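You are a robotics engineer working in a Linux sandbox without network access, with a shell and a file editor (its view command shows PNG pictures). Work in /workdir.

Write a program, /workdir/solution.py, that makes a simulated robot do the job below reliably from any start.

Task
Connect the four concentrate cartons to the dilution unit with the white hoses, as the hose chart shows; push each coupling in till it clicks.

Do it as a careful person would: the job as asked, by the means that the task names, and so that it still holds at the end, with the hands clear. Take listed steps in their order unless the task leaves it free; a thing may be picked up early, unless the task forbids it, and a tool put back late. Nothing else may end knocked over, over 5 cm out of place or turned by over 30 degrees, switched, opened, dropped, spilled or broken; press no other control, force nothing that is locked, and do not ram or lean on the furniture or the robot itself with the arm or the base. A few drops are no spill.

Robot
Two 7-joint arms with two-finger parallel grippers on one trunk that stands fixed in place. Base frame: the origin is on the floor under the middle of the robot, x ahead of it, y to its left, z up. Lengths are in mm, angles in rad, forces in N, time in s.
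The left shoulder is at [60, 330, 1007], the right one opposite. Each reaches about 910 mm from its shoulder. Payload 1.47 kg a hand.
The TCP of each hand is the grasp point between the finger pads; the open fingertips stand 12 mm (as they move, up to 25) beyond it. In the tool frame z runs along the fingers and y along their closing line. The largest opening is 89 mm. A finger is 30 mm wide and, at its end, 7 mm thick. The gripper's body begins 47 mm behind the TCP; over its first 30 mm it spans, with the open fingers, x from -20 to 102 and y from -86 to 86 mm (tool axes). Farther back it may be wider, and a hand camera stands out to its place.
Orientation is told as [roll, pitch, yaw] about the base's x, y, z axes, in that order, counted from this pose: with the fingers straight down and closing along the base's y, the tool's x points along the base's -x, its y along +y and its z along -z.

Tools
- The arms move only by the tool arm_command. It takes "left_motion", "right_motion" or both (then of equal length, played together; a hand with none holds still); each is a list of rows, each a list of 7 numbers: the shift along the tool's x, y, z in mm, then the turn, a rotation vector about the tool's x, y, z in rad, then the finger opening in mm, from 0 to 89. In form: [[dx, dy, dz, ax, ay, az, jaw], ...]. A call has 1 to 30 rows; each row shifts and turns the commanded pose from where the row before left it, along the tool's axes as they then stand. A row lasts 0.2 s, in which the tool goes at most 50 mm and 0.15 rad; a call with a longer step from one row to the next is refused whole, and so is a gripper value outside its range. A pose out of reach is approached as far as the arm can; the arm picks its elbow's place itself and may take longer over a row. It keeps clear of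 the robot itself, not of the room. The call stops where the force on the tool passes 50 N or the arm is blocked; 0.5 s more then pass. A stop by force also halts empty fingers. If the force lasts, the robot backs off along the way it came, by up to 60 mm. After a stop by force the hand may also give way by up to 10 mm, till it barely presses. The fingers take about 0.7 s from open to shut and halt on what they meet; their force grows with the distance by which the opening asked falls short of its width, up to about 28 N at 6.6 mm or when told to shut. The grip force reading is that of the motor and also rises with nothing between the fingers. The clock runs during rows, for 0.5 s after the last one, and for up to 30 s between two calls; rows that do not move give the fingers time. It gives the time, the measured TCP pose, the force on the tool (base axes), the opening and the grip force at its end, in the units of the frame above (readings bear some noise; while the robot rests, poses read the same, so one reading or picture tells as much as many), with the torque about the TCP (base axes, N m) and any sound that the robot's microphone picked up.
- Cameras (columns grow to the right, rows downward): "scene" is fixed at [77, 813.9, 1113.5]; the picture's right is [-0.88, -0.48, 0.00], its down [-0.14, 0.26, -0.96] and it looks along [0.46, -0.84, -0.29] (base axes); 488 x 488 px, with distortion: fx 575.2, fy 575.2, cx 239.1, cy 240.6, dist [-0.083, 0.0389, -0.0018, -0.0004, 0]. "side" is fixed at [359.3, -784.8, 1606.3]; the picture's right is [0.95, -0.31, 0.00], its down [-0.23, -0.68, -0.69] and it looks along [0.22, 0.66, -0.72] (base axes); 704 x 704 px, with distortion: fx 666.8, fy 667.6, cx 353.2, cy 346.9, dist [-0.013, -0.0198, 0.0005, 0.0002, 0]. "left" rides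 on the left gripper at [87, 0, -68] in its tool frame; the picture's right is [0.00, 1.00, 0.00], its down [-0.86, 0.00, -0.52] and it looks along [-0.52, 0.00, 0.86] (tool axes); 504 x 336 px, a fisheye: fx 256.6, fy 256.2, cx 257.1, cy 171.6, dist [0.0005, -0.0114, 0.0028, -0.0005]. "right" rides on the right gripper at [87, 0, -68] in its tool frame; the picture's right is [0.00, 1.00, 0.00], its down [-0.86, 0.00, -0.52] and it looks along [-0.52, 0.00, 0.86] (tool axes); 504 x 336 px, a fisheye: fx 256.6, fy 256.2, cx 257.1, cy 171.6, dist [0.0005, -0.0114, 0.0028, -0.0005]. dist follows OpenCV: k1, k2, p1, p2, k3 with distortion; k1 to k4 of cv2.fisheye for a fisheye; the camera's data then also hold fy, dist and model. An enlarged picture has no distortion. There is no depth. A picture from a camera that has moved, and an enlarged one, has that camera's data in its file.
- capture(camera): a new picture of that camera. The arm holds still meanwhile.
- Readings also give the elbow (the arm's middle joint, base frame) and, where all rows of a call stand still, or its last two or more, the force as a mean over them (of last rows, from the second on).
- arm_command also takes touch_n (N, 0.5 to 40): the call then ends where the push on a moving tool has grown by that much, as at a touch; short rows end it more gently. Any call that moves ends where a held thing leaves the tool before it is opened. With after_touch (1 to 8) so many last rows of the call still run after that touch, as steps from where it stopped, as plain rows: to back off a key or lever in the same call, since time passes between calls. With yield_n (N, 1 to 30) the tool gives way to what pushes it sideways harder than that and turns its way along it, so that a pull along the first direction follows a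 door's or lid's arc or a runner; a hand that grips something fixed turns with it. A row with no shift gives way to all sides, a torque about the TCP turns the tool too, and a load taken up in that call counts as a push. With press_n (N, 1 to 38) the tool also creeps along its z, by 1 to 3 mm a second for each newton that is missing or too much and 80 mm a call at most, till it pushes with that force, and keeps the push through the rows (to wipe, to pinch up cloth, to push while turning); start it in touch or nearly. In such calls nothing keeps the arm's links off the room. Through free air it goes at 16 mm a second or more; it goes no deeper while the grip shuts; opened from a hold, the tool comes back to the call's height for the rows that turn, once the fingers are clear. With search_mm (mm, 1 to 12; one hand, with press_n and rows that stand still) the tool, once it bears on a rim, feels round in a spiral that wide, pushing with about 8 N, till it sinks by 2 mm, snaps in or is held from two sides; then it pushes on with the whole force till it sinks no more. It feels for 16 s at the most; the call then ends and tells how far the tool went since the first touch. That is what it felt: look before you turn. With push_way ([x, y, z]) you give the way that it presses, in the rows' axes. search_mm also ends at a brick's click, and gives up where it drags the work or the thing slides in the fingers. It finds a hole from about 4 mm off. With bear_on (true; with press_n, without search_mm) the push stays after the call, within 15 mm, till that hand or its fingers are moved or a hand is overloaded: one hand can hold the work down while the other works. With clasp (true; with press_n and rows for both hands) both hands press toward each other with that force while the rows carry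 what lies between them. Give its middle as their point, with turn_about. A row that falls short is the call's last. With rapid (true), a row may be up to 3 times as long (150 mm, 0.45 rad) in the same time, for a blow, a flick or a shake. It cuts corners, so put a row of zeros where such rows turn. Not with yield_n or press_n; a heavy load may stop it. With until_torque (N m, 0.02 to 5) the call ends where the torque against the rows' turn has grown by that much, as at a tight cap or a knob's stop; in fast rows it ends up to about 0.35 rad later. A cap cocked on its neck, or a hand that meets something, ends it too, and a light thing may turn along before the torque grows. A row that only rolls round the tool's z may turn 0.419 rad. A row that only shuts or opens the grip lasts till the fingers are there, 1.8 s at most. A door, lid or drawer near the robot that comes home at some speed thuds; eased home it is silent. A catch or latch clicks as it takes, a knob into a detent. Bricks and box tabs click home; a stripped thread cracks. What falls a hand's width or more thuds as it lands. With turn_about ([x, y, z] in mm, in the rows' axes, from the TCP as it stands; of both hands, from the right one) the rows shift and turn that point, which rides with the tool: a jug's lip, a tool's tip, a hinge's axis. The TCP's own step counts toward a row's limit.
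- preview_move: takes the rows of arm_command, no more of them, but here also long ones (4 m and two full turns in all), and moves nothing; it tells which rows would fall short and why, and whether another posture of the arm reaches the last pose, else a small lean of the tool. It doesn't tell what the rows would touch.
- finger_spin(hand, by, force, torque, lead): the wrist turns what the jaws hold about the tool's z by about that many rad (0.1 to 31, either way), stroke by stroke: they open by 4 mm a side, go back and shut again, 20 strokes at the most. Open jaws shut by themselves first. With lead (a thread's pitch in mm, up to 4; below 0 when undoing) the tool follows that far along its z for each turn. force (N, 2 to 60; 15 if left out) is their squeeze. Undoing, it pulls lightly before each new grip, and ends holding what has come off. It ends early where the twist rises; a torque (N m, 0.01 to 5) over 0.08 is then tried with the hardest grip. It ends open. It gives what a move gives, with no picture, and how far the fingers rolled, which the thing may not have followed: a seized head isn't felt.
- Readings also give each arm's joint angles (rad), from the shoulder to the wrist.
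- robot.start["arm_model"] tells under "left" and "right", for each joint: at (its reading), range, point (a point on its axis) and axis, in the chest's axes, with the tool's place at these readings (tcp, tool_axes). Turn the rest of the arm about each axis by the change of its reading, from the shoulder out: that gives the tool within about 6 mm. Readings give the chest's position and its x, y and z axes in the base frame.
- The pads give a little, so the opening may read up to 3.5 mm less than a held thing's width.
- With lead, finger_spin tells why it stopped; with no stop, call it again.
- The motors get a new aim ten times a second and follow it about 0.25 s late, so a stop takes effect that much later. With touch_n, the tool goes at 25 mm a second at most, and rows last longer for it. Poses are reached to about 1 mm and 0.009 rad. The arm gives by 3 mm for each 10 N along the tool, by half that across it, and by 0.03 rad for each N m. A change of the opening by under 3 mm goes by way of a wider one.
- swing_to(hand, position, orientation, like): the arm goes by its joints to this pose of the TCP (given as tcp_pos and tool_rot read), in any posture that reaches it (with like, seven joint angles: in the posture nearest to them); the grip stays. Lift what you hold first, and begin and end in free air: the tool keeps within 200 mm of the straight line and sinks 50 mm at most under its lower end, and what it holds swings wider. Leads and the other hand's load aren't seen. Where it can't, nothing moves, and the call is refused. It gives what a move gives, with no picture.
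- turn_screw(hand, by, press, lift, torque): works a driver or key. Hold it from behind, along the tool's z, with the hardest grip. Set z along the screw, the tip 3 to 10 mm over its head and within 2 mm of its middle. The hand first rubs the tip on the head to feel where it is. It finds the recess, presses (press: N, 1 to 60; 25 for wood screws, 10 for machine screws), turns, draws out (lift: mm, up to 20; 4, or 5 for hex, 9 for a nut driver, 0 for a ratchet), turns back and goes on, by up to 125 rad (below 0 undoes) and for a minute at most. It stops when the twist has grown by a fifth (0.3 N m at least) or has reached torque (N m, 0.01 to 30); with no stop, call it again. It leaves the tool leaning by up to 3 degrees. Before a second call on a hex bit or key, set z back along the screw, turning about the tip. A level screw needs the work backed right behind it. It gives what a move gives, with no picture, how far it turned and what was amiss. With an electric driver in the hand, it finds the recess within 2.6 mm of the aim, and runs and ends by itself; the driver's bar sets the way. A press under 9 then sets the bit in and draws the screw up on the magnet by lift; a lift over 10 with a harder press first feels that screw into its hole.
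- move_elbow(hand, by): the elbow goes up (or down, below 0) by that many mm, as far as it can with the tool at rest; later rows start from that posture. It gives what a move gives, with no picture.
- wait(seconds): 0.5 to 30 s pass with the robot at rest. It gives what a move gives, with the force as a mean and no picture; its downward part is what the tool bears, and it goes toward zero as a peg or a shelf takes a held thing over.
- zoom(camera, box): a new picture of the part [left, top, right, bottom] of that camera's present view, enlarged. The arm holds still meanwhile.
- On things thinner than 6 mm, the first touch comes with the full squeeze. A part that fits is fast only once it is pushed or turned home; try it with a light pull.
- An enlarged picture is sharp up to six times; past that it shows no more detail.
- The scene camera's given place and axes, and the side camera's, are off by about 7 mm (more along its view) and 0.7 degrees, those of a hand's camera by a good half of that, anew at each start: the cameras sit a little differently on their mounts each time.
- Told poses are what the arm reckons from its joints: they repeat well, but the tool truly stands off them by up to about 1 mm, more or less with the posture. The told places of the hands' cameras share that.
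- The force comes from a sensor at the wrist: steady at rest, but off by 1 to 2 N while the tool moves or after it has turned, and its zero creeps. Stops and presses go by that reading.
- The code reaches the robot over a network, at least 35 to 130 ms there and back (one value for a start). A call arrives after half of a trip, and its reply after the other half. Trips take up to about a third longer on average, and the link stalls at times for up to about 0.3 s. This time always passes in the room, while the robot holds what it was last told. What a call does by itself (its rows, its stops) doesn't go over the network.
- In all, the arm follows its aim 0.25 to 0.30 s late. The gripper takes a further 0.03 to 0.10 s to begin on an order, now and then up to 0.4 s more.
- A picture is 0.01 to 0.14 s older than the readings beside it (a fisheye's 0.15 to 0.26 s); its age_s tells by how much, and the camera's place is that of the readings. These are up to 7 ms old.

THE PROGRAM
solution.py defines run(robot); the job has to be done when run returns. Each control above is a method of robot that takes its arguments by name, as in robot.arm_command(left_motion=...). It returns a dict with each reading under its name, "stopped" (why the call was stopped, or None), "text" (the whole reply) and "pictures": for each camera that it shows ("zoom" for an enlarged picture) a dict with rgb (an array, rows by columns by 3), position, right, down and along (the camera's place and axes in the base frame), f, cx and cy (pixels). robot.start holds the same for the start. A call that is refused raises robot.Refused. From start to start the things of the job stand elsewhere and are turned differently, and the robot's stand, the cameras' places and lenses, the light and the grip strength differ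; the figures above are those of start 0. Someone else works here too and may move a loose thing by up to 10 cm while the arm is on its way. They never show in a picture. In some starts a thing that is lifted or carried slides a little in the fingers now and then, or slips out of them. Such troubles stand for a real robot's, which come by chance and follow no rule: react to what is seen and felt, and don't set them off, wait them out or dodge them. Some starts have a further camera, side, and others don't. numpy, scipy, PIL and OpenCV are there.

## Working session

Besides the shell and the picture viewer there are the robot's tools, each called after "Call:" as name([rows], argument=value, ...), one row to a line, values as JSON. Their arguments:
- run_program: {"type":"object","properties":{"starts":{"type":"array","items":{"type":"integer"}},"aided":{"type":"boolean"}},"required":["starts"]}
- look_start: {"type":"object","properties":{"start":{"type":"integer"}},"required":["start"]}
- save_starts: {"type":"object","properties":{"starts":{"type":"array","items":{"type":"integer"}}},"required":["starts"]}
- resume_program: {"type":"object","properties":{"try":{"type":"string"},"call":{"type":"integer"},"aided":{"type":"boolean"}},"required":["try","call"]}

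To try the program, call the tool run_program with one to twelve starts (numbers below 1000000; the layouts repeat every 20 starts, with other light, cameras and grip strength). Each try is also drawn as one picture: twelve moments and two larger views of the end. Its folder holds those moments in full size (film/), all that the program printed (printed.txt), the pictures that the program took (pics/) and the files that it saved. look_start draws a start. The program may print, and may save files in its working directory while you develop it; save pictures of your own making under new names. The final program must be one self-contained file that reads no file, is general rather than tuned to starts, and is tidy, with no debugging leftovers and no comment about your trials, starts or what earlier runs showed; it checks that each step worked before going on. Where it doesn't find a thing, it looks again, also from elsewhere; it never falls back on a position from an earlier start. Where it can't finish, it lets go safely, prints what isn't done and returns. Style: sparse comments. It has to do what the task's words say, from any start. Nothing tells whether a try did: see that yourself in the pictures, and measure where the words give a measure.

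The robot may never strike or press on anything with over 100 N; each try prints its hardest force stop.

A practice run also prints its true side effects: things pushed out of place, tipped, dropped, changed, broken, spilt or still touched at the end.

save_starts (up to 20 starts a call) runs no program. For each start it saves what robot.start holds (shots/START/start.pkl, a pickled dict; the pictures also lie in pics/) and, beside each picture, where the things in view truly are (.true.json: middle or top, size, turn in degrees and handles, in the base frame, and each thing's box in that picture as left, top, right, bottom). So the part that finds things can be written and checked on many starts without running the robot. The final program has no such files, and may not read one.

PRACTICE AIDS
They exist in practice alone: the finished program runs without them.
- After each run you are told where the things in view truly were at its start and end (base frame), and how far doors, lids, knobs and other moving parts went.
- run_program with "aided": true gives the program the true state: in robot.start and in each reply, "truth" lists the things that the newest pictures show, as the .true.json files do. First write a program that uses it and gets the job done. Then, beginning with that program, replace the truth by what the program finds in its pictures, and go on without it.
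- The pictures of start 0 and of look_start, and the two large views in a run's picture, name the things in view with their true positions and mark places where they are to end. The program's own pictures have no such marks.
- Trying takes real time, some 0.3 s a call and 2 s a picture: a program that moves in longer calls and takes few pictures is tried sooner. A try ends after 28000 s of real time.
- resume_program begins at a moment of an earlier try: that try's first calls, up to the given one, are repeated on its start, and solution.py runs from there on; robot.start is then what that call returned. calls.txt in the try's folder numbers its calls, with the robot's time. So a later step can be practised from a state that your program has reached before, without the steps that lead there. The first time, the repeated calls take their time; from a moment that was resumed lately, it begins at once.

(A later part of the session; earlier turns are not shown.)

View /workdir/runs/047_start127/film.png

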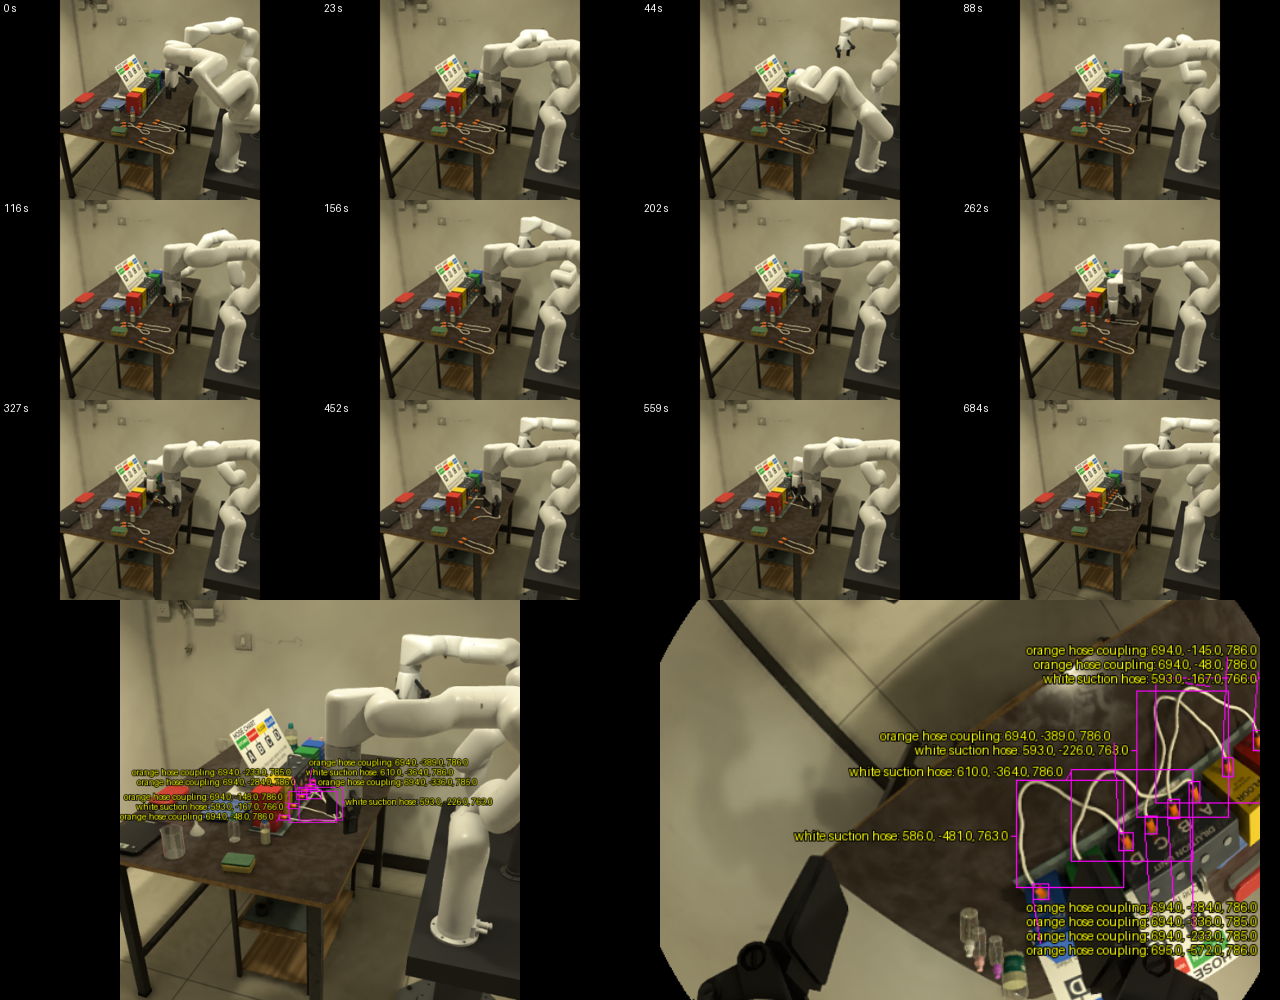

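View /workdir/runs/047_start124/film.png

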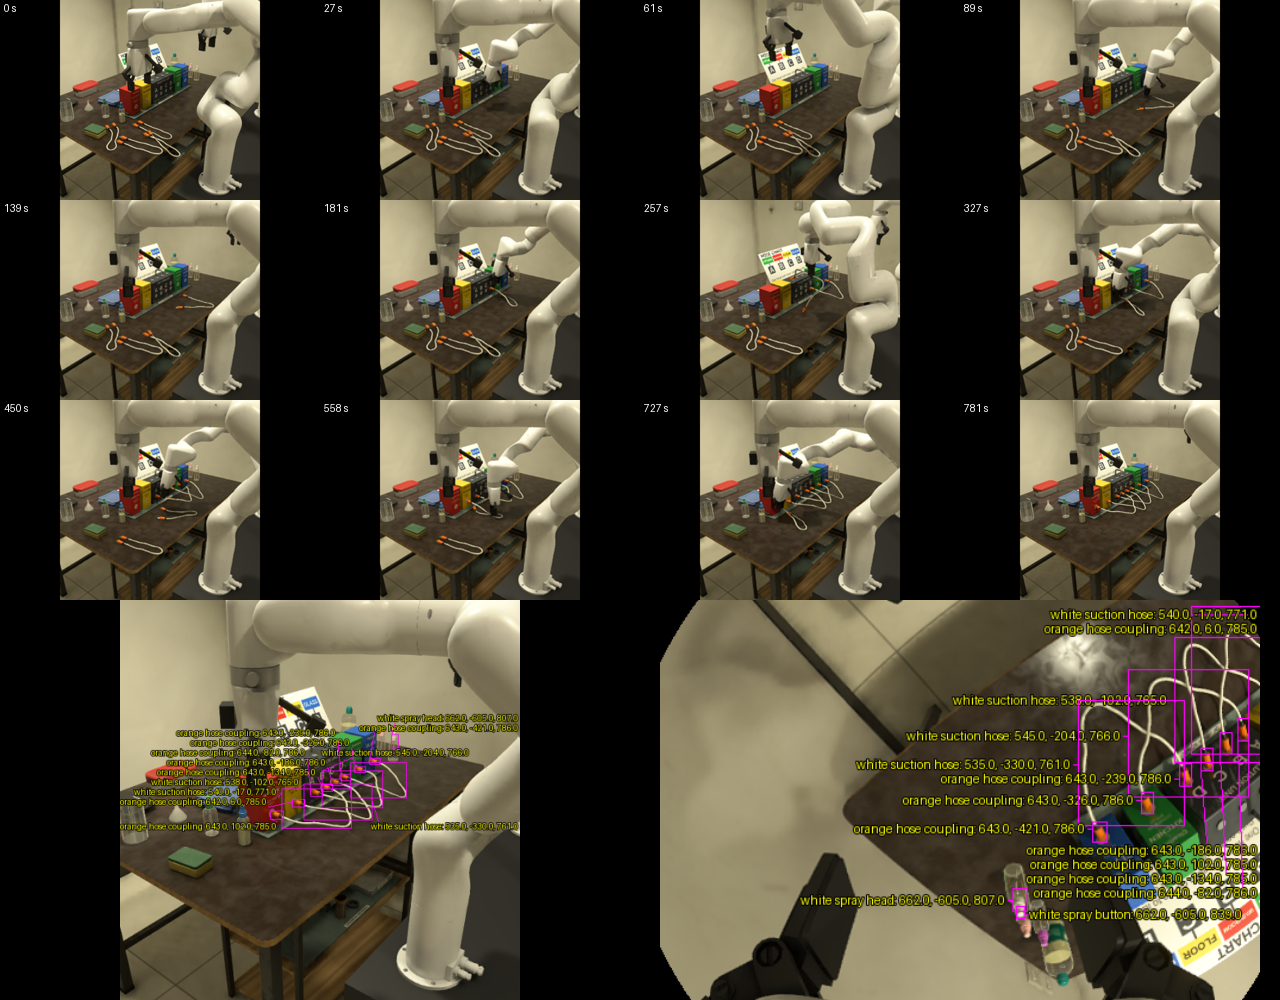

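```bash
cd /workdir; for d in runs/047_*; do echo "== $d"; cat $d/printed.txt; done; ls runs/047_start124 runs/047_start124/film; cmp solution.py final_047.py && echo same
```

```text
== runs/047_start120
== runs/047_start121
== runs/047_start122
== runs/047_start123
Trying again: stopped in row 8 (right hand): the held thing left the tool; the commanded pose is now the measured one
== runs/047_start124
Trying again: stopped in row 9 (right hand): the held thing left the tool; the commanded pose is now the measured one
Trying again: the hose is not where it was
Trying again: the fingers did not get down to the table
Trying again: the hose is not where it was
Trying again: the fingers did not get down to the table
Trying again: the fingers did not get down to the table
Trying again: the fingers did not get down to the table
Trying again: the fingers did not get down to the table
== runs/047_start125
== runs/047_start126
Trying again: the fingers did not close on the part alone
== runs/047_start127
Trying again: the fingers did not close on the part alone
== runs/047_start128
Trying again: stopped in row 9 (right hand): the held thing left the tool; the commanded pose is now the measured one
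== runs/047_start129
runs/047_start124:
calls.txt
film
film.png
pics
printed.txt
solution.py

runs/047_start124/film:
00_0s.png
01_27s.png
02_61s.png
03_89s.png
04_139s.png
05_181s.png
06_257s.png
07_327s.png
08_450s.png
09_558s.png
10_727s.png
11_781s.png
same
```

```bash
cd /workdir && cat pic.py; grep -n "left the tool" runs/047_start12{3,4,8}/calls.txt | cut -c1-260; ls runs/047_start124/pics | tail -60 | tr '\n' ' '; sed -n 1,3p runs/047_start124/calls.txt | cut -c1-200
```

```text
import sys,glob,os
def pic(run,call):
    R='runs/'+run; P=sorted(glob.glob(R+'/pics/*.png'),key=lambda p:int(os.path.basename(p).split('_')[0])); P=[p for p in P if '/000_' not in p]
    n=sum(1 for l in open(R+'/calls.txt') if l.split()[0].isdigit() and int(l.split()[0])<=int(call) and l.split()[-1] in('capture','zoom'))
    return P[n-1]
if __name__=='__main__': print(pic(*sys.argv[1:]))
427_right.json 427_right.png 441_right.json 441_right.png 442_zoom.json 442_zoom.png 443_zoom.json 443_zoom.png 447_right.json 447_right.png 460_right.json 460_right.png 461_zoom.json 461_zoom.png 462_zoom.json 462_zoom.png 466_right.json 466_right.png 478_right.json 478_right.png 479_zoom.json 479_zoom.png 480_zoom.json 480_zoom.png 484_right.json 484_right.png 493_right.json 493_right.png 507_left.json 507_left.png 508_zoom.json 508_zoom.png 509_zoom.json 509_zoom.png 513_left.json 513_left.png 527_left.json 527_left.png 528_zoom.json 528_zoom.png 529_zoom.json 529_zoom.png 534_right.json 534_right.png 542_right.json 542_right.png 555_left.json 555_left.png 556_zoom.json 556_zoom.png 557_zoom.json 557_zoom.png 562_right.json 562_right.png 570_right.json 570_right.png 580_right.json 580_right.png 583_right.json 583_right.png 1 1.1 s wait
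2 2.7 s arm_command
3 9.6 s swing_to
```

```bash
cd /workdir && ls runs/047_start124/pics/*.png | xargs -n1 basename | tr '\n' ' '; cat m.py
```

```text
000_left.png 000_right.png 000_scene.png 000_side.png 007_right.png 016_right.png 020_right.png 023_right.png 027_right.png 030_right.png 037_left.png 040_left.png 044_left.png 049_left.png 053_left.png 054_zoom.png 055_zoom.png 063_right.png 081_right.png 082_zoom.png 083_zoom.png 090_right.png 106_right.png 107_zoom.png 108_zoom.png 115_right.png 124_right.png 141_right.png 142_zoom.png 143_zoom.png 147_right.png 156_right.png 170_left.png 171_zoom.png 172_zoom.png 177_left.png 192_left.png 193_zoom.png 194_zoom.png 201_right.png 216_right.png 217_zoom.png 218_zoom.png 222_right.png 231_right.png 241_right.png 242_zoom.png 243_zoom.png 247_right.png 256_right.png 268_left.png 269_zoom.png 270_zoom.png 277_left.png 295_left.png 296_zoom.png 297_zoom.png 303_right.png 318_right.png 319_zoom.png 320_zoom.png 324_right.png 332_right.png 344_right.png 345_zoom.png 346_zoom.png 350_right.png 354_right.png 355_zoom.png 356_zoom.png 361_right.png 372_right.png 373_zoom.png 374_zoom.png 378_right.png 382_right.png 383_zoom.png 384_zoom.png 389_right.png 401_right.png 402_zoom.png 403_zoom.png 407_right.png 421_right.png 422_zoom.png 423_zoom.png 427_right.png 441_right.png 442_zoom.png 443_zoom.png 447_right.png 460_right.png 461_zoom.png 462_zoom.png 466_right.png 478_right.png 479_zoom.png 480_zoom.png 484_right.png 493_right.png 507_left.png 508_zoom.png 509_zoom.png 513_left.png 527_left.png 528_zoom.png 529_zoom.png 534_right.png 542_right.png 555_left.png 556_zoom.png 557_zoom.png 562_right.png 570_right.png 580_right.png 583_right.png import sys,cv2,numpy as np,os
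# usage: m.py cols width files...
cols=int(sys.argv[1]); W=int(sys.argv[2]); ims=[]
for f in sys.argv[3:]:
    im=cv2.imread(f); im=cv2.resize(im,(W,int(im.shape[0]*W/im.shape[1])),interpolation=cv2.INTER_AREA if im.shape[1]>W else cv2.INTER_CUBIC)
    cv2.putText(im,os.path.basename(f)[:-4],(4,16),0,0.5,(0,255,255),1); ims.append(im)
rows=[]
for j in range(0,len(ims),cols):
    r=ims[j:j+cols]; H=max(i.shape[0] for i in r)
    r=[np.pad(i,((0,H-i.shape[0]),(0,0),(0,0))) for i in r]
    while len(r)<cols: r.append(r[0]*0)
    rows.append(np.hstack(r))
cv2.imwrite('/workdir/v/m.png',np.vstack(rows))
```

```bash
cd /workdir && P=runs/047_start124/pics; python m.py 4 400 $P/332_right.png $P/346_zoom.png $P/350_right.png $P/356_zoom.png $P/361_right.png $P/374_zoom.png $P/378_right.png $P/384_zoom.png $P/389_right.png $P/403_zoom.png $P/407_right.png $P/423_zoom.png $P/427_right.png $P/443_zoom.png $P/447_right.png $P/462_zoom.png $P/466_right.png $P/480_zoom.png $P/484_right.png $P/493_right.png
```

```text
(no output)
```

View /workdir/v/m.png

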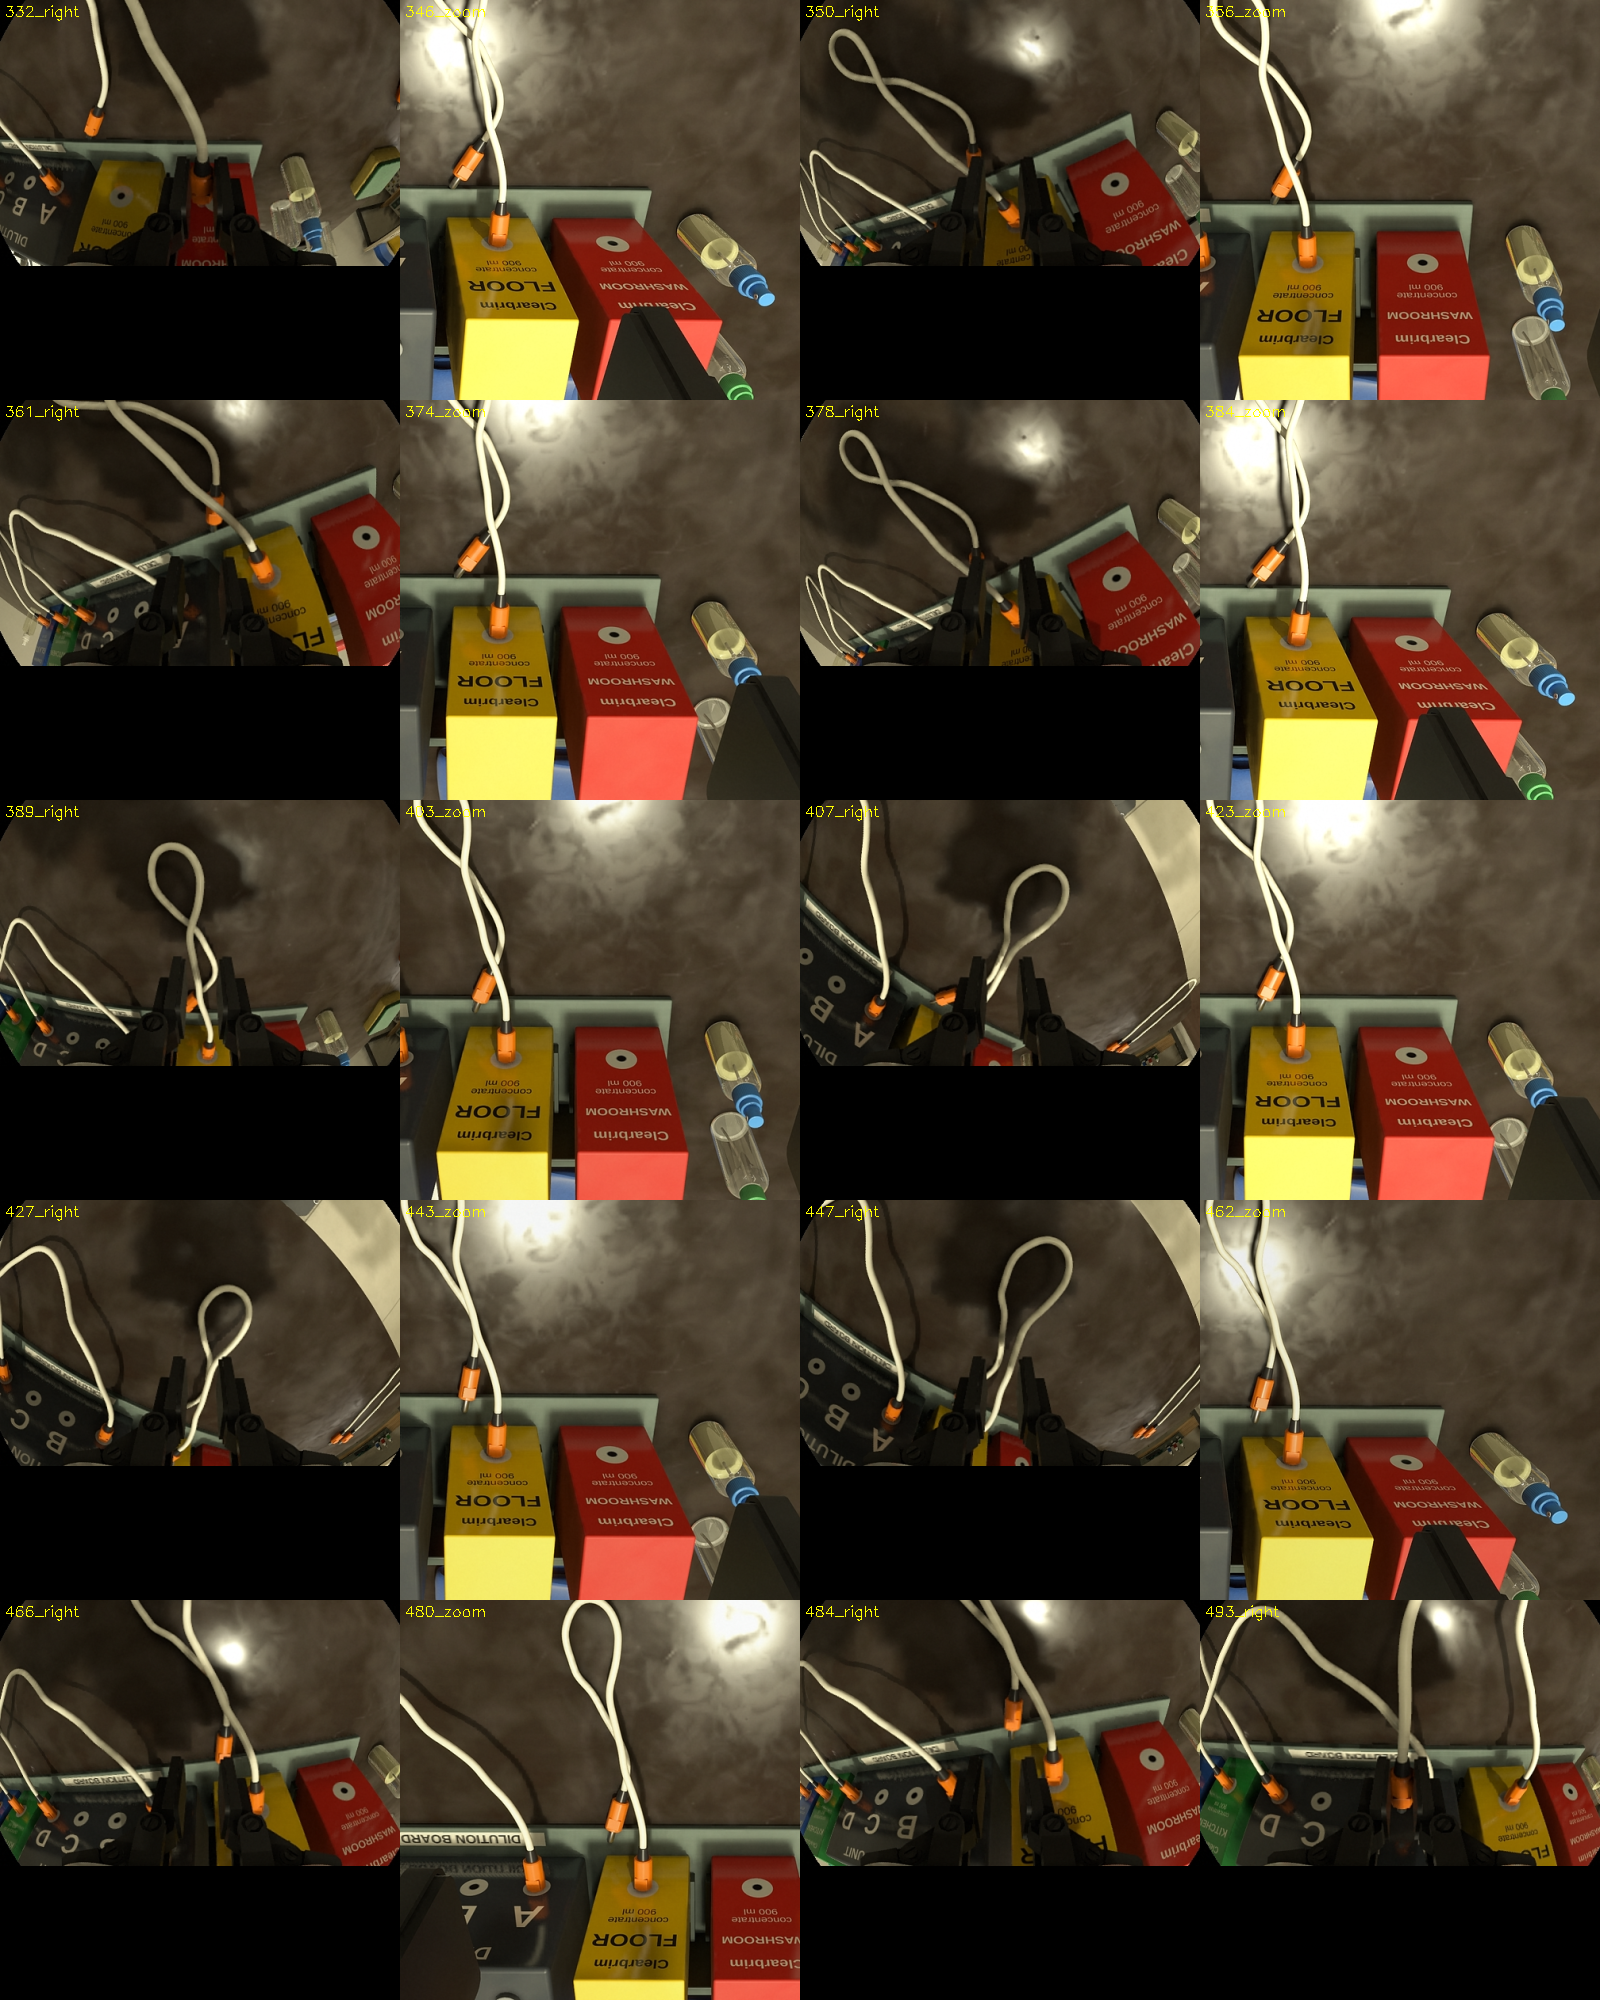

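Call:
run_program(starts=[130,131,132,133,134,135,136,137,138,139])

```text
start 130: the program ran to its end; ended at 604 s after 386 calls; force stops 0; side effects: none; picture: runs/048_start130/film.png
truly, at the start (base frame, mm): white suction hose middle [387.0, 310.0, 734.0]; orange hose coupling middle [508.0, 317.0, 737.0], turned -95.0 degrees; orange hose coupling middle [504.0, 278.0, 737.0], turned -95.0 degrees; white suction hose middle [494.0, 165.0, 734.0]; orange hose coupling middle [611.0, 198.0, 737.0], turned -83.0 degrees; orange hose coupling middle [615.0, 159.0, 737.0], turned -83.0 degrees; white suction hose middle [364.0, 131.0, 735.0]; orange hose coupling middle [483.0, 166.0, 738.0], turned -80.0 degrees; orange hose coupling middle [483.0, 123.0, 737.0], turned -82.0 degrees; white suction hose middle [442.0, 87.0, 734.0]; orange hose coupling middle [560.0, 123.0, 737.0], turned -92.0 degrees; orange hose coupling middle [559.0, 84.0, 737.0], turned -92.0 degrees; blue spray button middle [620.0, 100.0, 837.0], slid to -0.0 (shut 0.0, open 5.0); red concentrate carton middle [611.0, -25.0, 813.0], turned -89.0 degrees; yellow concentrate carton middle [612.0, -121.0, 813.0], turned -89.0 degrees; blue spray head middle [620.0, 100.0, 805.0], turned 0.0 degrees
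truly, at the end (base frame, mm): white suction hose middle [453.0, -147.0, 771.0]; orange hose coupling middle [554.0, -26.0, 786.0], turned -89.0 degrees; orange hose coupling middle [558.0, -262.0, 786.0], turned -90.0 degrees; white suction hose middle [449.0, -220.0, 763.0]; orange hose coupling middle [556.0, -122.0, 785.0], turned -88.0 degrees; orange hose coupling middle [558.0, -314.0, 786.0], turned -90.0 degrees; white suction hose middle [461.0, -334.0, 765.0]; orange hose coupling middle [560.0, -453.0, 786.0], turned 90.0 degrees; orange hose coupling middle [557.0, -211.0, 785.0], turned 93.0 degrees; white suction hose middle [454.0, -468.0, 761.0]; orange hose coupling middle [559.0, -366.0, 786.0], turned -88.0 degrees; orange hose coupling middle [562.0, -550.0, 786.0], turned -90.0 degrees; green concentrate carton middle [618.0, -453.0, 813.0], turned -89.0 degrees; blue concentrate carton middle [619.0, -549.0, 813.0], turned -89.0 degrees; dilution unit middle [616.0, -287.0, 834.0], turned -89.0 degrees; white spray button middle [612.0, -705.0, 839.0], slid to -0.0 (shut 0.0, open 5.0)
truly, parts that move: blue spray button slides from 0 (shut) to 5 (open) mm: -0 at the start, -0 to -0 on the way, -0 at the end; white spray button slides from 0 (shut) to 5 (open) mm: -0 at the start, -0 to -0 on the way, -0 at the end; dip tube of the blue head turns from -32 (shut) to 32 (open) degrees: -0.1 at the start, -0.1 to -0.1 on the way, -0.1 at the end; dip tube of the white head turns from -32 (shut) to 32 (open) degrees: -0.1 at the start, -0.1 to -0.1 on the way, -0.1 at the end

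start 131: the program ran to its end; ended at 698 s after 440 calls; force stops 0; side effects: none; picture: runs/048_start131/film.png
truly, at the start (base frame, mm): white suction hose middle [462.0, 116.0, 740.0]; orange hose coupling middle [578.0, 147.0, 737.0], turned -86.0 degrees; orange hose coupling middle [581.0, 108.0, 737.0], turned -86.0 degrees; white suction hose middle [340.0, 201.0, 734.0]; orange hose coupling middle [461.0, 190.0, 737.0], turned -104.0 degrees; orange hose coupling middle [451.0, 152.0, 737.0], turned -104.0 degrees; white suction hose middle [383.0, 107.0, 734.0]; orange hose coupling middle [504.0, 108.0, 738.0], turned -99.0 degrees; orange hose coupling middle [498.0, 69.0, 737.0], turned -99.0 degrees; white suction hose middle [274.0, -34.0, 733.0]; orange hose coupling middle [383.0, 18.0, 737.0], turned -73.0 degrees; orange hose coupling middle [394.0, -19.0, 737.0], turned -73.0 degrees; blue spray button middle [570.0, 50.0, 837.0], slid to -0.0 (shut 0.0, open 5.0); blue spray head middle [570.0, 50.0, 805.0], turned 0.0 degrees; green spray button middle [680.0, 70.0, 839.0], slid to -0.0 (shut 0.0, open 5.0); blue-topped spray bottle middle [570.0, 50.0, 776.0], turned 0.0 degrees
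truly, at the end (base frame, mm): white suction hose middle [437.0, -237.0, 766.0]; orange hose coupling middle [545.0, -336.0, 786.0], turned 89.0 degrees; orange hose coupling middle [545.0, -144.0, 786.0], turned 91.0 degrees; white suction hose middle [442.0, -167.0, 771.0]; orange hose coupling middle [546.0, -48.0, 786.0], turned -89.0 degrees; orange hose coupling middle [545.0, -284.0, 785.0], turned -91.0 degrees; white suction hose middle [447.0, -356.0, 766.0]; orange hose coupling middle [544.0, -475.0, 786.0], turned 89.0 degrees; orange hose coupling middle [545.0, -233.0, 785.0], turned 92.0 degrees; white suction hose middle [436.0, -479.0, 761.0]; orange hose coupling middle [545.0, -388.0, 786.0], turned -89.0 degrees; orange hose coupling middle [544.0, -571.0, 786.0], turned -92.0 degrees; green concentrate carton middle [602.0, -476.0, 813.0], turned -90.0 degrees; blue concentrate carton middle [602.0, -572.0, 813.0], turned -90.0 degrees; dilution unit middle [602.0, -310.0, 834.0], turned -90.0 degrees; white spray button middle [562.0, -755.0, 839.0], slid to -0.0 (shut 0.0, open 5.0)
truly, parts that move: blue spray button slides from 0 (shut) to 5 (open) mm: -0 at the start, -0 to -0 on the way, -0 at the end; green spray button slides from 0 (shut) to 5 (open) mm: -0 at the start, -0 to -0 on the way, -0 at the end; white spray button slides from 0 (shut) to 5 (open) mm: -0 at the start, -0 to -0 on the way, -0 at the end; dip tube of the blue head turns from -32 (shut) to 32 (open) degrees: -0.1 at the start, -0.1 to -0.1 on the way, -0.1 at the end; dip tube of the white head turns from -32 (shut) to 32 (open) degrees: -0.1 at the start, -0.1 to -0.1 on the way, -0.1 at the end
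Trying again: the fingers did not get down to the table
Trying again: the fingers did not get down to the table
Trying again: the coupling did not click

start 132: the program ran to its end; ended at 594 s after 361 calls; force stops 0; side effects: none; picture: runs/048_start132/film.png
truly, at the start (base frame, mm): white suction hose middle [495.0, 388.0, 734.0]; orange hose coupling middle [616.0, 377.0, 737.0], turned -104.0 degrees; orange hose coupling middle [606.0, 339.0, 737.0], turned -104.0 degrees; white suction hose middle [429.0, 229.0, 734.0]; orange hose coupling middle [535.0, 287.0, 737.0], turned -73.0 degrees; orange hose coupling middle [549.0, 248.0, 738.0], turned -71.0 degrees; white suction hose middle [525.0, 217.0, 735.0]; orange hose coupling middle [645.0, 224.0, 737.0], turned -96.0 degrees; orange hose coupling middle [645.0, 201.0, 738.0], turned -90.0 degrees; white suction hose middle [531.0, 32.0, 734.0]; orange hose coupling middle [620.0, 115.0, 737.0], turned -56.0 degrees; orange hose coupling middle [642.0, 83.0, 737.0], turned -56.0 degrees; yellow concentrate carton middle [750.0, -44.0, 813.0], turned -90.0 degrees; blue spray button middle [720.0, 150.0, 837.0], slid to -0.0 (shut 0.0, open 5.0); red concentrate carton middle [750.0, 52.0, 813.0], turned -90.0 degrees
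truly, at the end (base frame, mm): white suction hose middle [591.0, -68.0, 772.0]; orange hose coupling middle [694.0, 52.0, 785.0], turned -89.0 degrees; orange hose coupling middle [694.0, -184.0, 786.0], turned -90.0 degrees; white suction hose middle [586.0, -141.0, 764.0]; orange hose coupling middle [694.0, -44.0, 786.0], turned -89.0 degrees; orange hose coupling middle [694.0, -236.0, 786.0], turned -91.0 degrees; white suction hose middle [596.0, -254.0, 766.0]; orange hose coupling middle [694.0, -375.0, 786.0], turned 88.0 degrees; orange hose coupling middle [694.0, -133.0, 786.0], turned 91.0 degrees; white suction hose middle [586.0, -382.0, 761.0]; orange hose coupling middle [694.0, -289.0, 785.0], turned -88.0 degrees; orange hose coupling middle [695.0, -472.0, 786.0], turned -91.0 degrees
truly, parts that move: blue spray button slides from 0 (shut) to 5 (open) mm: -0 at the start, -0 to -0 on the way, -0 at the end; dip tube of the white head turns from -32 (shut) to 32 (open) degrees: -0.1 at the start, -0.1 to -0.1 on the way, -0.1 at the end; white spray button slides from 0 (shut) to 5 (open) mm: -0 at the start, -0 to -0 on the way, -0 at the end; dip tube of the blue head turns from -32 (shut) to 32 (open) degrees: -0.1 at the start, -0.1 to -0.1 on the way, -0.1 at the end

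start 133: the program ran to its end; ended at 641 s after 372 calls; force stops 0; side effects: none; picture: runs/048_start133/film.png
truly, at the start (base frame, mm): white suction hose middle [450.0, 330.0, 734.0]; orange hose coupling middle [572.0, 330.0, 737.0], turned -99.0 degrees; orange hose coupling middle [566.0, 291.0, 737.0], turned -99.0 degrees; white suction hose middle [505.0, 220.0, 734.0]; orange hose coupling middle [626.0, 236.0, 737.0], turned -91.0 degrees; orange hose coupling middle [625.0, 197.0, 737.0], turned -92.0 degrees; white suction hose middle [404.0, 174.0, 731.0]; orange hose coupling middle [515.0, 137.0, 738.0], turned 76.0 degrees; orange hose coupling middle [503.0, 110.0, 739.0], turned 53.0 degrees; white suction hose middle [424.0, 1.0, 733.0]; orange hose coupling middle [518.0, 77.0, 737.0], turned -60.0 degrees; orange hose coupling middle [538.0, 43.0, 737.0], turned -60.0 degrees; yellow concentrate carton middle [699.0, -121.0, 813.0], turned -87.0 degrees; red concentrate carton middle [694.0, -25.0, 813.0], turned -87.0 degrees
truly, at the end (base frame, mm): white suction hose middle [542.0, -151.0, 772.0]; orange hose coupling middle [638.0, -27.0, 786.0], turned -87.0 degrees; orange hose coupling middle [650.0, -263.0, 786.0], turned -87.0 degrees; white suction hose middle [540.0, -225.0, 763.0]; orange hose coupling middle [643.0, -123.0, 786.0], turned -87.0 degrees; orange hose coupling middle [653.0, -315.0, 786.0], turned -87.0 degrees; white suction hose middle [555.0, -339.0, 766.0]; orange hose coupling middle [659.0, -455.0, 786.0], turned 92.0 degrees; orange hose coupling middle [647.0, -212.0, 786.0], turned 94.0 degrees; white suction hose middle [552.0, -465.0, 761.0]; orange hose coupling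 middle [655.0, -367.0, 786.0], turned -87.0 degrees; orange hose coupling middle [664.0, -551.0, 786.0], turned -88.0 degrees
truly, parts that move: blue spray button slides from 0 (shut) to 5 (open) mm: -0 at the start, -0 to -0 on the way, -0 at the end; white spray button slides from 0 (shut) to 5 (open) mm: -0 at the start, -0 to -0 on the way, -0 at the end; dip tube of the blue head turns from -32 (shut) to 32 (open) degrees: -0.1 at the start, -0.1 to -0.1 on the way, -0.1 at the end

start 134: the program ran to its end; ended at 698 s after 412 calls; force stops 0; side effects: none; picture: runs/048_start134/film.png
truly, at the start (base frame, mm): white suction hose middle [465.0, 260.0, 734.0]; orange hose coupling middle [584.0, 285.0, 737.0], turned -87.0 degrees; orange hose coupling middle [586.0, 246.0, 737.0], turned -87.0 degrees; white suction hose middle [391.0, 162.0, 734.0]; orange hose coupling middle [508.0, 193.0, 737.0], turned -84.0 degrees; orange hose coupling middle [512.0, 154.0, 737.0], turned -84.0 degrees; white suction hose middle [586.0, 138.0, 734.0]; orange hose coupling middle [707.0, 141.0, 737.0], turned -125.0 degrees; orange hose coupling middle [685.0, 109.0, 737.0], turned -125.0 degrees; white suction hose middle [387.0, 1.0, 733.0]; orange hose coupling middle [503.0, 38.0, 737.0], turned -81.0 degrees; orange hose coupling middle [508.0, -1.0, 737.0], turned -81.0 degrees; blue spray button middle [670.0, 50.0, 837.0], slid to -0.0 (shut 0.0, open 5.0); yellow concentrate carton middle [700.0, -144.0, 813.0], turned -90.0 degrees; blue spray head middle [670.0, 50.0, 805.0], turned 0.0 degrees; red concentrate carton middle [700.0, -48.0, 813.0], turned -90.0 degrees
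truly, at the end (base frame, mm): white suction hose middle [542.0, -168.0, 769.0]; orange hose coupling middle [645.0, -49.0, 786.0], turned -89.0 degrees; orange hose coupling middle [645.0, -284.0, 785.0], turned -91.0 degrees; white suction hose middle [537.0, -241.0, 764.0]; orange hose coupling middle [645.0, -144.0, 786.0], turned -89.0 degrees; orange hose coupling middle [645.0, -336.0, 786.0], turned -91.0 degrees; white suction hose middle [550.0, -346.0, 765.0]; orange hose coupling middle [645.0, -476.0, 786.0], turned 89.0 degrees; orange hose coupling middle [645.0, -233.0, 786.0], turned 91.0 degrees; white suction hose middle [536.0, -482.0, 762.0]; orange hose coupling middle [645.0, -389.0, 786.0], turned -89.0 degrees; orange hose coupling middle [645.0, -572.0, 786.0], turned -91.0 degrees
truly, parts that move: blue spray button slides from 0 (shut) to 5 (open) mm: -0 at the start, -0 to -0 on the way, -0 at the end; dip tube of the white head turns from -32 (shut) to 32 (open) degrees: -0.1 at the start, -0.1 to -0.1 on the way, -0.1 at the end; white spray button slides from 0 (shut) to 5 (open) mm: -0 at the start, -0 to -0 on the way, -0 at the end; dip tube of the blue head turns from -32 (shut) to 32 (open) degrees: -0.1 at the start, -0.1 to -0.1 on the way, -0.1 at the end

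start 135: the program ran to its end; ended at 658 s after 419 calls; force stops 0; side effects: none; picture: runs/048_start135/film.png
truly, at the start (base frame, mm): white suction hose middle [357.0, 291.0, 734.0]; orange hose coupling middle [476.0, 316.0, 737.0], turned -87.0 degrees; orange hose coupling middle [478.0, 277.0, 737.0], turned -87.0 degrees; white suction hose middle [455.0, 153.0, 736.0]; orange hose coupling middle [564.0, 206.0, 738.0], turned -74.0 degrees; orange hose coupling middle [576.0, 168.0, 738.0], turned -75.0 degrees; white suction hose middle [348.0, 133.0, 736.0]; orange hose coupling middle [458.0, 97.0, 752.0], turned -118.0 degrees; orange hose coupling middle [467.0, 116.0, 738.0], turned -91.0 degrees; white suction hose middle [355.0, 66.0, 734.0]; orange hose coupling middle [473.0, 94.0, 737.0], turned -86.0 degrees; orange hose coupling middle [476.0, 55.0, 737.0], turned -86.0 degrees; yellow concentrate carton middle [600.0, -94.0, 813.0], turned -90.0 degrees; red concentrate carton middle [600.0, 2.0, 813.0], turned -90.0 degrees; blue spray button middle [570.0, 100.0, 837.0], slid to -0.0 (shut 0.0, open 5.0); blue spray head middle [570.0, 100.0, 805.0], turned 0.0 degrees
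truly, at the end (base frame, mm): white suction hose middle [442.0, -117.0, 771.0]; orange hose coupling middle [544.0, 2.0, 786.0], turned -89.0 degrees; orange hose coupling middle [544.0, -234.0, 786.0], turned -90.0 degrees; white suction hose middle [437.0, -189.0, 768.0]; orange hose coupling middle [544.0, -285.0, 786.0], turned 89.0 degrees; orange hose coupling middle [544.0, -94.0, 786.0], turned 91.0 degrees; white suction hose middle [437.0, -429.0, 765.0]; orange hose coupling middle [544.0, -522.0, 786.0], turned 89.0 degrees; orange hose coupling middle [544.0, -338.0, 786.0], turned 91.0 degrees; white suction hose middle [443.0, -305.0, 770.0]; orange hose coupling middle [544.0, -182.0, 786.0], turned -89.0 degrees; orange hose coupling middle [544.0, -425.0, 786.0], turned -92.0 degrees; green concentrate carton middle [602.0, -426.0, 813.0], turned -90.0 degrees; blue concentrate carton middle [602.0, -522.0, 813.0], turned -90.0 degrees; white spray button middle [563.0, -705.0, 839.0], slid to -0.0 (shut 0.0, open 5.0); white spray head middle [563.0, -705.0, 807.0], turned 70.0 degrees
truly, parts that move: blue spray button slides from 0 (shut) to 5 (open) mm: -0 at the start, -0 to -0 on the way, -0 at the end; white spray button slides from 0 (shut) to 5 (open) mm: -0 at the start, -0 to -0 on the way, -0 at the end; dip tube of the blue head turns from -32 (shut) to 32 (open) degrees: -0.1 at the start, -0.1 to -0.1 on the way, -0.1 at the end; dip tube of the white head turns from -32 (shut) to 32 (open) degrees: -0.1 at the start, -0.1 to -0.1 on the way, -0.1 at the end
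Trying again: the hose is not where it was
Trying again: stopped in row 10 (right hand): the held thing left the tool; the commanded pose is now the measured one

start 136: the program ran to its end; ended at 727 s after 447 calls; force stops 0; side effects: none; picture: runs/048_start136/film.png
truly, at the start (base frame, mm): white suction hose middle [494.0, 266.0, 734.0]; orange hose coupling middle [615.0, 275.0, 737.0], turned -95.0 degrees; orange hose coupling middle [612.0, 236.0, 737.0], turned -95.0 degrees; white suction hose middle [614.0, 138.0, 734.0]; orange hose coupling middle [725.0, 140.0, 737.0], turned -79.0 degrees; orange hose coupling middle [732.0, 101.0, 737.0], turned -79.0 degrees; white suction hose middle [483.0, 129.0, 734.0]; orange hose coupling middle [604.0, 120.0, 737.0], turned -102.0 degrees; orange hose coupling middle [595.0, 82.0, 737.0], turned -103.0 degrees; white suction hose middle [489.0, 50.0, 734.0]; orange hose coupling middle [609.0, 30.0, 737.0], turned -109.0 degrees; orange hose coupling middle [596.0, -6.0, 737.0], turned -108.0 degrees
truly, at the end (base frame, mm): white suction hose middle [592.0, -167.0, 766.0]; orange hose coupling middle [694.0, -48.0, 786.0], turned -89.0 degrees; orange hose coupling middle [694.0, -284.0, 786.0], turned -90.0 degrees; white suction hose middle [590.0, -231.0, 762.0]; orange hose coupling middle [693.0, -145.0, 786.0], turned -89.0 degrees; orange hose coupling middle [694.0, -336.0, 785.0], turned -90.0 degrees; white suction hose middle [595.0, -355.0, 764.0]; orange hose coupling middle [694.0, -233.0, 786.0], turned -89.0 degrees; orange hose coupling middle [693.0, -476.0, 786.0], turned -92.0 degrees; white suction hose middle [585.0, -481.0, 760.0];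 orange hose coupling middle [693.0, -389.0, 785.0], turned -89.0 degrees; orange hose coupling middle [693.0, -572.0, 786.0], turned -91.0 degrees
truly, parts that move: blue spray button slides from 0 (shut) to 5 (open) mm: -0 at the start, -0 to -0 on the way, -0 at the end; white spray button slides from 0 (shut) to 5 (open) mm: -0 at the start, -0 to -0 on the way, -0 at the end; dip tube of the white head turns from -32 (shut) to 32 (open) degrees: -0.1 at the start, -0.1 to -0.1 on the way, -0.1 at the end; dip tube of the blue head turns from -32 (shut) to 32 (open) degrees: -0.1 at the start, -0.1 to -0.1 on the way, -0.1 at the end
Trying again: the fingers did not get down to the table
Trying again: the fingers did not get down to the table

start 137: the program ran to its end; ended at 587 s after 379 calls; force stops 0; side effects: none; picture: runs/048_start137/film.png
truly, at the start (base frame, mm): white suction hose middle [354.0, 191.0, 734.0]; orange hose coupling middle [473.0, 214.0, 737.0], turned -88.0 degrees; orange hose coupling middle [474.0, 175.0, 737.0], turned -88.0 degrees; white suction hose middle [351.0, 61.0, 734.0]; orange hose coupling middle [470.0, 87.0, 737.0], turned -87.0 degrees; orange hose coupling middle [472.0, 48.0, 737.0], turned -87.0 degrees; white suction hose middle [484.0, 67.0, 736.0]; orange hose coupling middle [600.0, 98.0, 738.0], turned -82.0 degrees; orange hose coupling middle [605.0, 59.0, 738.0], turned -82.0 degrees; white suction hose middle [408.0, -33.0, 734.0]; orange hose coupling middle [528.0, -18.0, 737.0], turned -92.0 degrees; orange hose coupling middle [527.0, -57.0, 737.0], turned -92.0 degrees; blue spray button middle [620.0, 0.0, 837.0], slid to -0.0 (shut 0.0, open 5.0); blue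 spray head middle [620.0, 0.0, 805.0], turned 0.0 degrees; sponge middle [640.0, 170.0, 746.0]; blue-topped spray bottle middle [620.0, 0.0, 776.0], turned 0.0 degrees
truly, at the end (base frame, mm): white suction hose middle [491.0, -217.0, 768.0]; orange hose coupling middle [593.0, -98.0, 785.0], turned -89.0 degrees; orange hose coupling middle [593.0, -334.0, 785.0], turned -91.0 degrees; white suction hose middle [494.0, -405.0, 764.0]; orange hose coupling middle [593.0, -283.0, 786.0], turned -88.0 degrees; orange hose coupling middle [593.0, -526.0, 786.0], turned -92.0 degrees; white suction hose middle [484.0, -289.0, 763.0]; orange hose coupling middle [593.0, -195.0, 785.0], turned -89.0 degrees; orange hose coupling middle [593.0, -386.0, 785.0], turned -91.0 degrees; white suction hose middle [485.0, -531.0, 760.0]; orange hose coupling middle [593.0, -439.0, 785.0], turned -89.0 degrees; orange hose coupling middle [593.0, -622.0, 786.0], turned -91.0 degrees; green concentrate carton middle [651.0, -526.0, 813.0], turned -90.0 degrees; dilution unit middle [651.0, -360.0, 834.0], turned -90.0 degrees
truly, parts that move: blue spray button slides from 0 (shut) to 5 (open) mm: -0 at the start, -0 to -0 on the way, -0 at the end; dip tube of the white head turns from -32 (shut) to 32 (open) degrees: -0.1 at the start, -0.1 to -0.1 on the way, -0.1 at the end; white spray button slides from 0 (shut) to 5 (open) mm: -0 at the start, -0 to -0 on the way, -0 at the end; dip tube of the blue head turns from -32 (shut) to 32 (open) degrees: -0.1 at the start, -0.1 to -0.1 on the way, -0.1 at the end

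start 138: the program ran to its end; ended at 668 s after 377 calls; force stops 0; side effects: none; picture: runs/048_start138/film.png
truly, at the start (base frame, mm): white suction hose middle [473.0, 261.0, 734.0]; orange hose coupling middle [594.0, 264.0, 737.0], turned -98.0 degrees; orange hose coupling middle [589.0, 225.0, 737.0], turned -98.0 degrees; white suction hose middle [455.0, 172.0, 734.0]; orange hose coupling middle [576.0, 187.0, 737.0], turned -92.0 degrees; orange hose coupling middle [575.0, 148.0, 737.0], turned -92.0 degrees; white suction hose middle [400.0, 99.0, 748.0]; orange hose coupling middle [513.0, 136.0, 738.0], turned -80.0 degrees; orange hose coupling middle [520.0, 108.0, 739.0], turned -67.0 degrees; white suction hose middle [463.0, 55.0, 734.0]; orange hose coupling middle [582.0, 26.0, 737.0], turned -111.0 degrees; orange hose coupling middle [564.0, -8.0, 737.0], turned -111.0 degrees; yellow concentrate carton middle [686.0, -168.0, 813.0], turned -88.0 degrees; red concentrate carton middle [682.0, -72.0, 813.0], turned -88.0 degrees; blue spray button middle [670.0, 50.0, 837.0], slid to -0.0 (shut 0.0, open 5.0); blue spray head middle [670.0, 50.0, 805.0], turned 0.0 degrees
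truly, at the end (base frame, mm): white suction hose middle [528.0, -197.0, 770.0]; orange hose coupling middle [626.0, -74.0, 785.0], turned -87.0 degrees; orange hose coupling middle [634.0, -310.0, 786.0], turned -88.0 degrees; white suction hose middle [525.0, -270.0, 760.0]; orange hose coupling middle [629.0, -170.0, 785.0], turned -87.0 degrees; orange hose coupling middle [636.0, -362.0, 785.0], turned -89.0 degrees; white suction hose middle [536.0, -385.0, 769.0]; orange hose coupling middle [632.0, -259.0, 786.0], turned -86.0 degrees; orange hose coupling middle [641.0, -501.0, 786.0], turned -89.0 degrees; white suction hose middle [533.0, -510.0, 761.0]; orange hose coupling middle [638.0, -414.0, 786.0], turned -87.0 degrees; orange hose coupling middle [644.0, -598.0, 786.0], turned -88.0 degrees
truly, parts that move: blue spray button slides from 0 (shut) to 5 (open) mm: -0 at the start, -0 to -0 on the way, -0 at the end; dip tube of the blue head turns from -32 (shut) to 32 (open) degrees: -0.1 at the start, -0.1 to -0.1 on the way, -0.1 at the end; white spray button slides from 0 (shut) to 5 (open) mm: -0 at the start, -0 to -0 on the way, -0 at the end

start 139: the program ran to its end; ended at 538 s after 346 calls; force stops 0; side effects: none; picture: runs/048_start139/film.png
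truly, at the start (base frame, mm): white suction hose middle [361.0, 266.0, 734.0]; orange hose coupling middle [481.0, 281.0, 737.0], turned -92.0 degrees; orange hose coupling middle [480.0, 242.0, 737.0], turned -92.0 degrees; white suction hose middle [377.0, 183.0, 734.0]; orange hose coupling middle [496.0, 206.0, 737.0], turned -88.0 degrees; orange hose coupling middle [498.0, 167.0, 737.0], turned -88.0 degrees; white suction hose middle [410.0, 81.0, 734.0]; orange hose coupling middle [523.0, 127.0, 737.0], turned -77.0 degrees; orange hose coupling middle [532.0, 89.0, 737.0], turned -77.0 degrees; white suction hose middle [369.0, 19.0, 734.0]; orange hose coupling middle [489.0, 42.0, 737.0], turned -88.0 degrees; orange hose coupling middle [490.0, 3.0, 737.0], turned -88.0 degrees; blue spray button middle [620.0, 50.0, 837.0], slid to -0.0 (shut 0.0, open 5.0); yellow concentrate carton middle [650.0, -144.0, 813.0], turned -90.0 degrees; blue spray head middle [620.0, 50.0, 805.0], turned 0.0 degrees; red concentrate carton middle [650.0, -48.0, 813.0], turned -90.0 degrees
truly, at the end (base frame, mm): white suction hose middle [491.0, -167.0, 768.0]; orange hose coupling middle [593.0, -48.0, 785.0], turned -89.0 degrees; orange hose coupling middle [593.0, -284.0, 785.0], turned -91.0 degrees; white suction hose middle [485.0, -241.0, 764.0]; orange hose coupling middle [593.0, -144.0, 785.0], turned -89.0 degrees; orange hose coupling middle [594.0, -336.0, 786.0], turned -90.0 degrees; white suction hose middle [493.0, -355.0, 766.0]; orange hose coupling middle [593.0, -233.0, 786.0], turned -88.0 degrees; orange hose coupling middle [593.0, -475.0, 786.0], turned -92.0 degrees; white suction hose middle [486.0, -480.0, 764.0]; orange hose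 coupling middle [594.0, -572.0, 786.0], turned 89.0 degrees; orange hose coupling middle [593.0, -388.0, 785.0], turned 91.0 degrees; green concentrate carton middle [651.0, -476.0, 813.0], turned -90.0 degrees; blue concentrate carton middle [651.0, -572.0, 813.0], turned -90.0 degrees
truly, parts that move: blue spray button slides from 0 (shut) to 5 (open) mm: -0 at the start, -0 to -0 on the way, -0 at the end; dip tube of the white head turns from -32 (shut) to 32 (open) degrees: -0.1 at the start, -0.1 to -0.1 on the way, -0.1 at the end; white spray button slides from 0 (shut) to 5 (open) mm: -0 at the start, -0 to -0 on the way, -0 at the end; dip tube of the blue head turns from -32 (shut) to 32 (open) degrees: -0.1 at the start, -0.1 to -0.1 on the way, -0.1 at the end
```

```bash
cd /workdir; cmp solution.py final_047.py && cmp solution.py runs/048_start139/solution.py && echo "same as tested"; for d in runs/047_* runs/048_*; do [ -s $d/printed.txt ] && { echo "== $d"; cut -c1-90 $d/printed.txt | sort | uniq -c; }; done; grep -l "Not connected\|Giving up" runs/04[78]_*/printed.txt; F=""; for s in 130 131 132 133 134 135 136 137 138 139; do F="$F $(ls runs/048_start$s/pics/*_right.png | sort -V | tail -2 | head -1)"; done; python m.py 4 400 $F
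```

```text
same as tested
== runs/047_start123
      1 Trying again: stopped in row 8 (right hand): the held thing left the tool; the commanded p
== runs/047_start124
      1 Trying again: stopped in row 9 (right hand): the held thing left the tool; the commanded p
      5 Trying again: the fingers did not get down to the table
      2 Trying again: the hose is not where it was
== runs/047_start126
      1 Trying again: the fingers did not close on the part alone
== runs/047_start127
      1 Trying again: the fingers did not close on the part alone
== runs/047_start128
      1 Trying again: stopped in row 9 (right hand): the held thing left the tool; the commanded p
== runs/048_start131
      1 Trying again: the coupling did not click
      2 Trying again: the fingers did not get down to the table
== runs/048_start135
      1 Trying again: stopped in row 10 (right hand): the held thing left the tool; the commanded 
      1 Trying again: the hose is not where it was
== runs/048_start136
      2 Trying again: the fingers did not get down to the table
```

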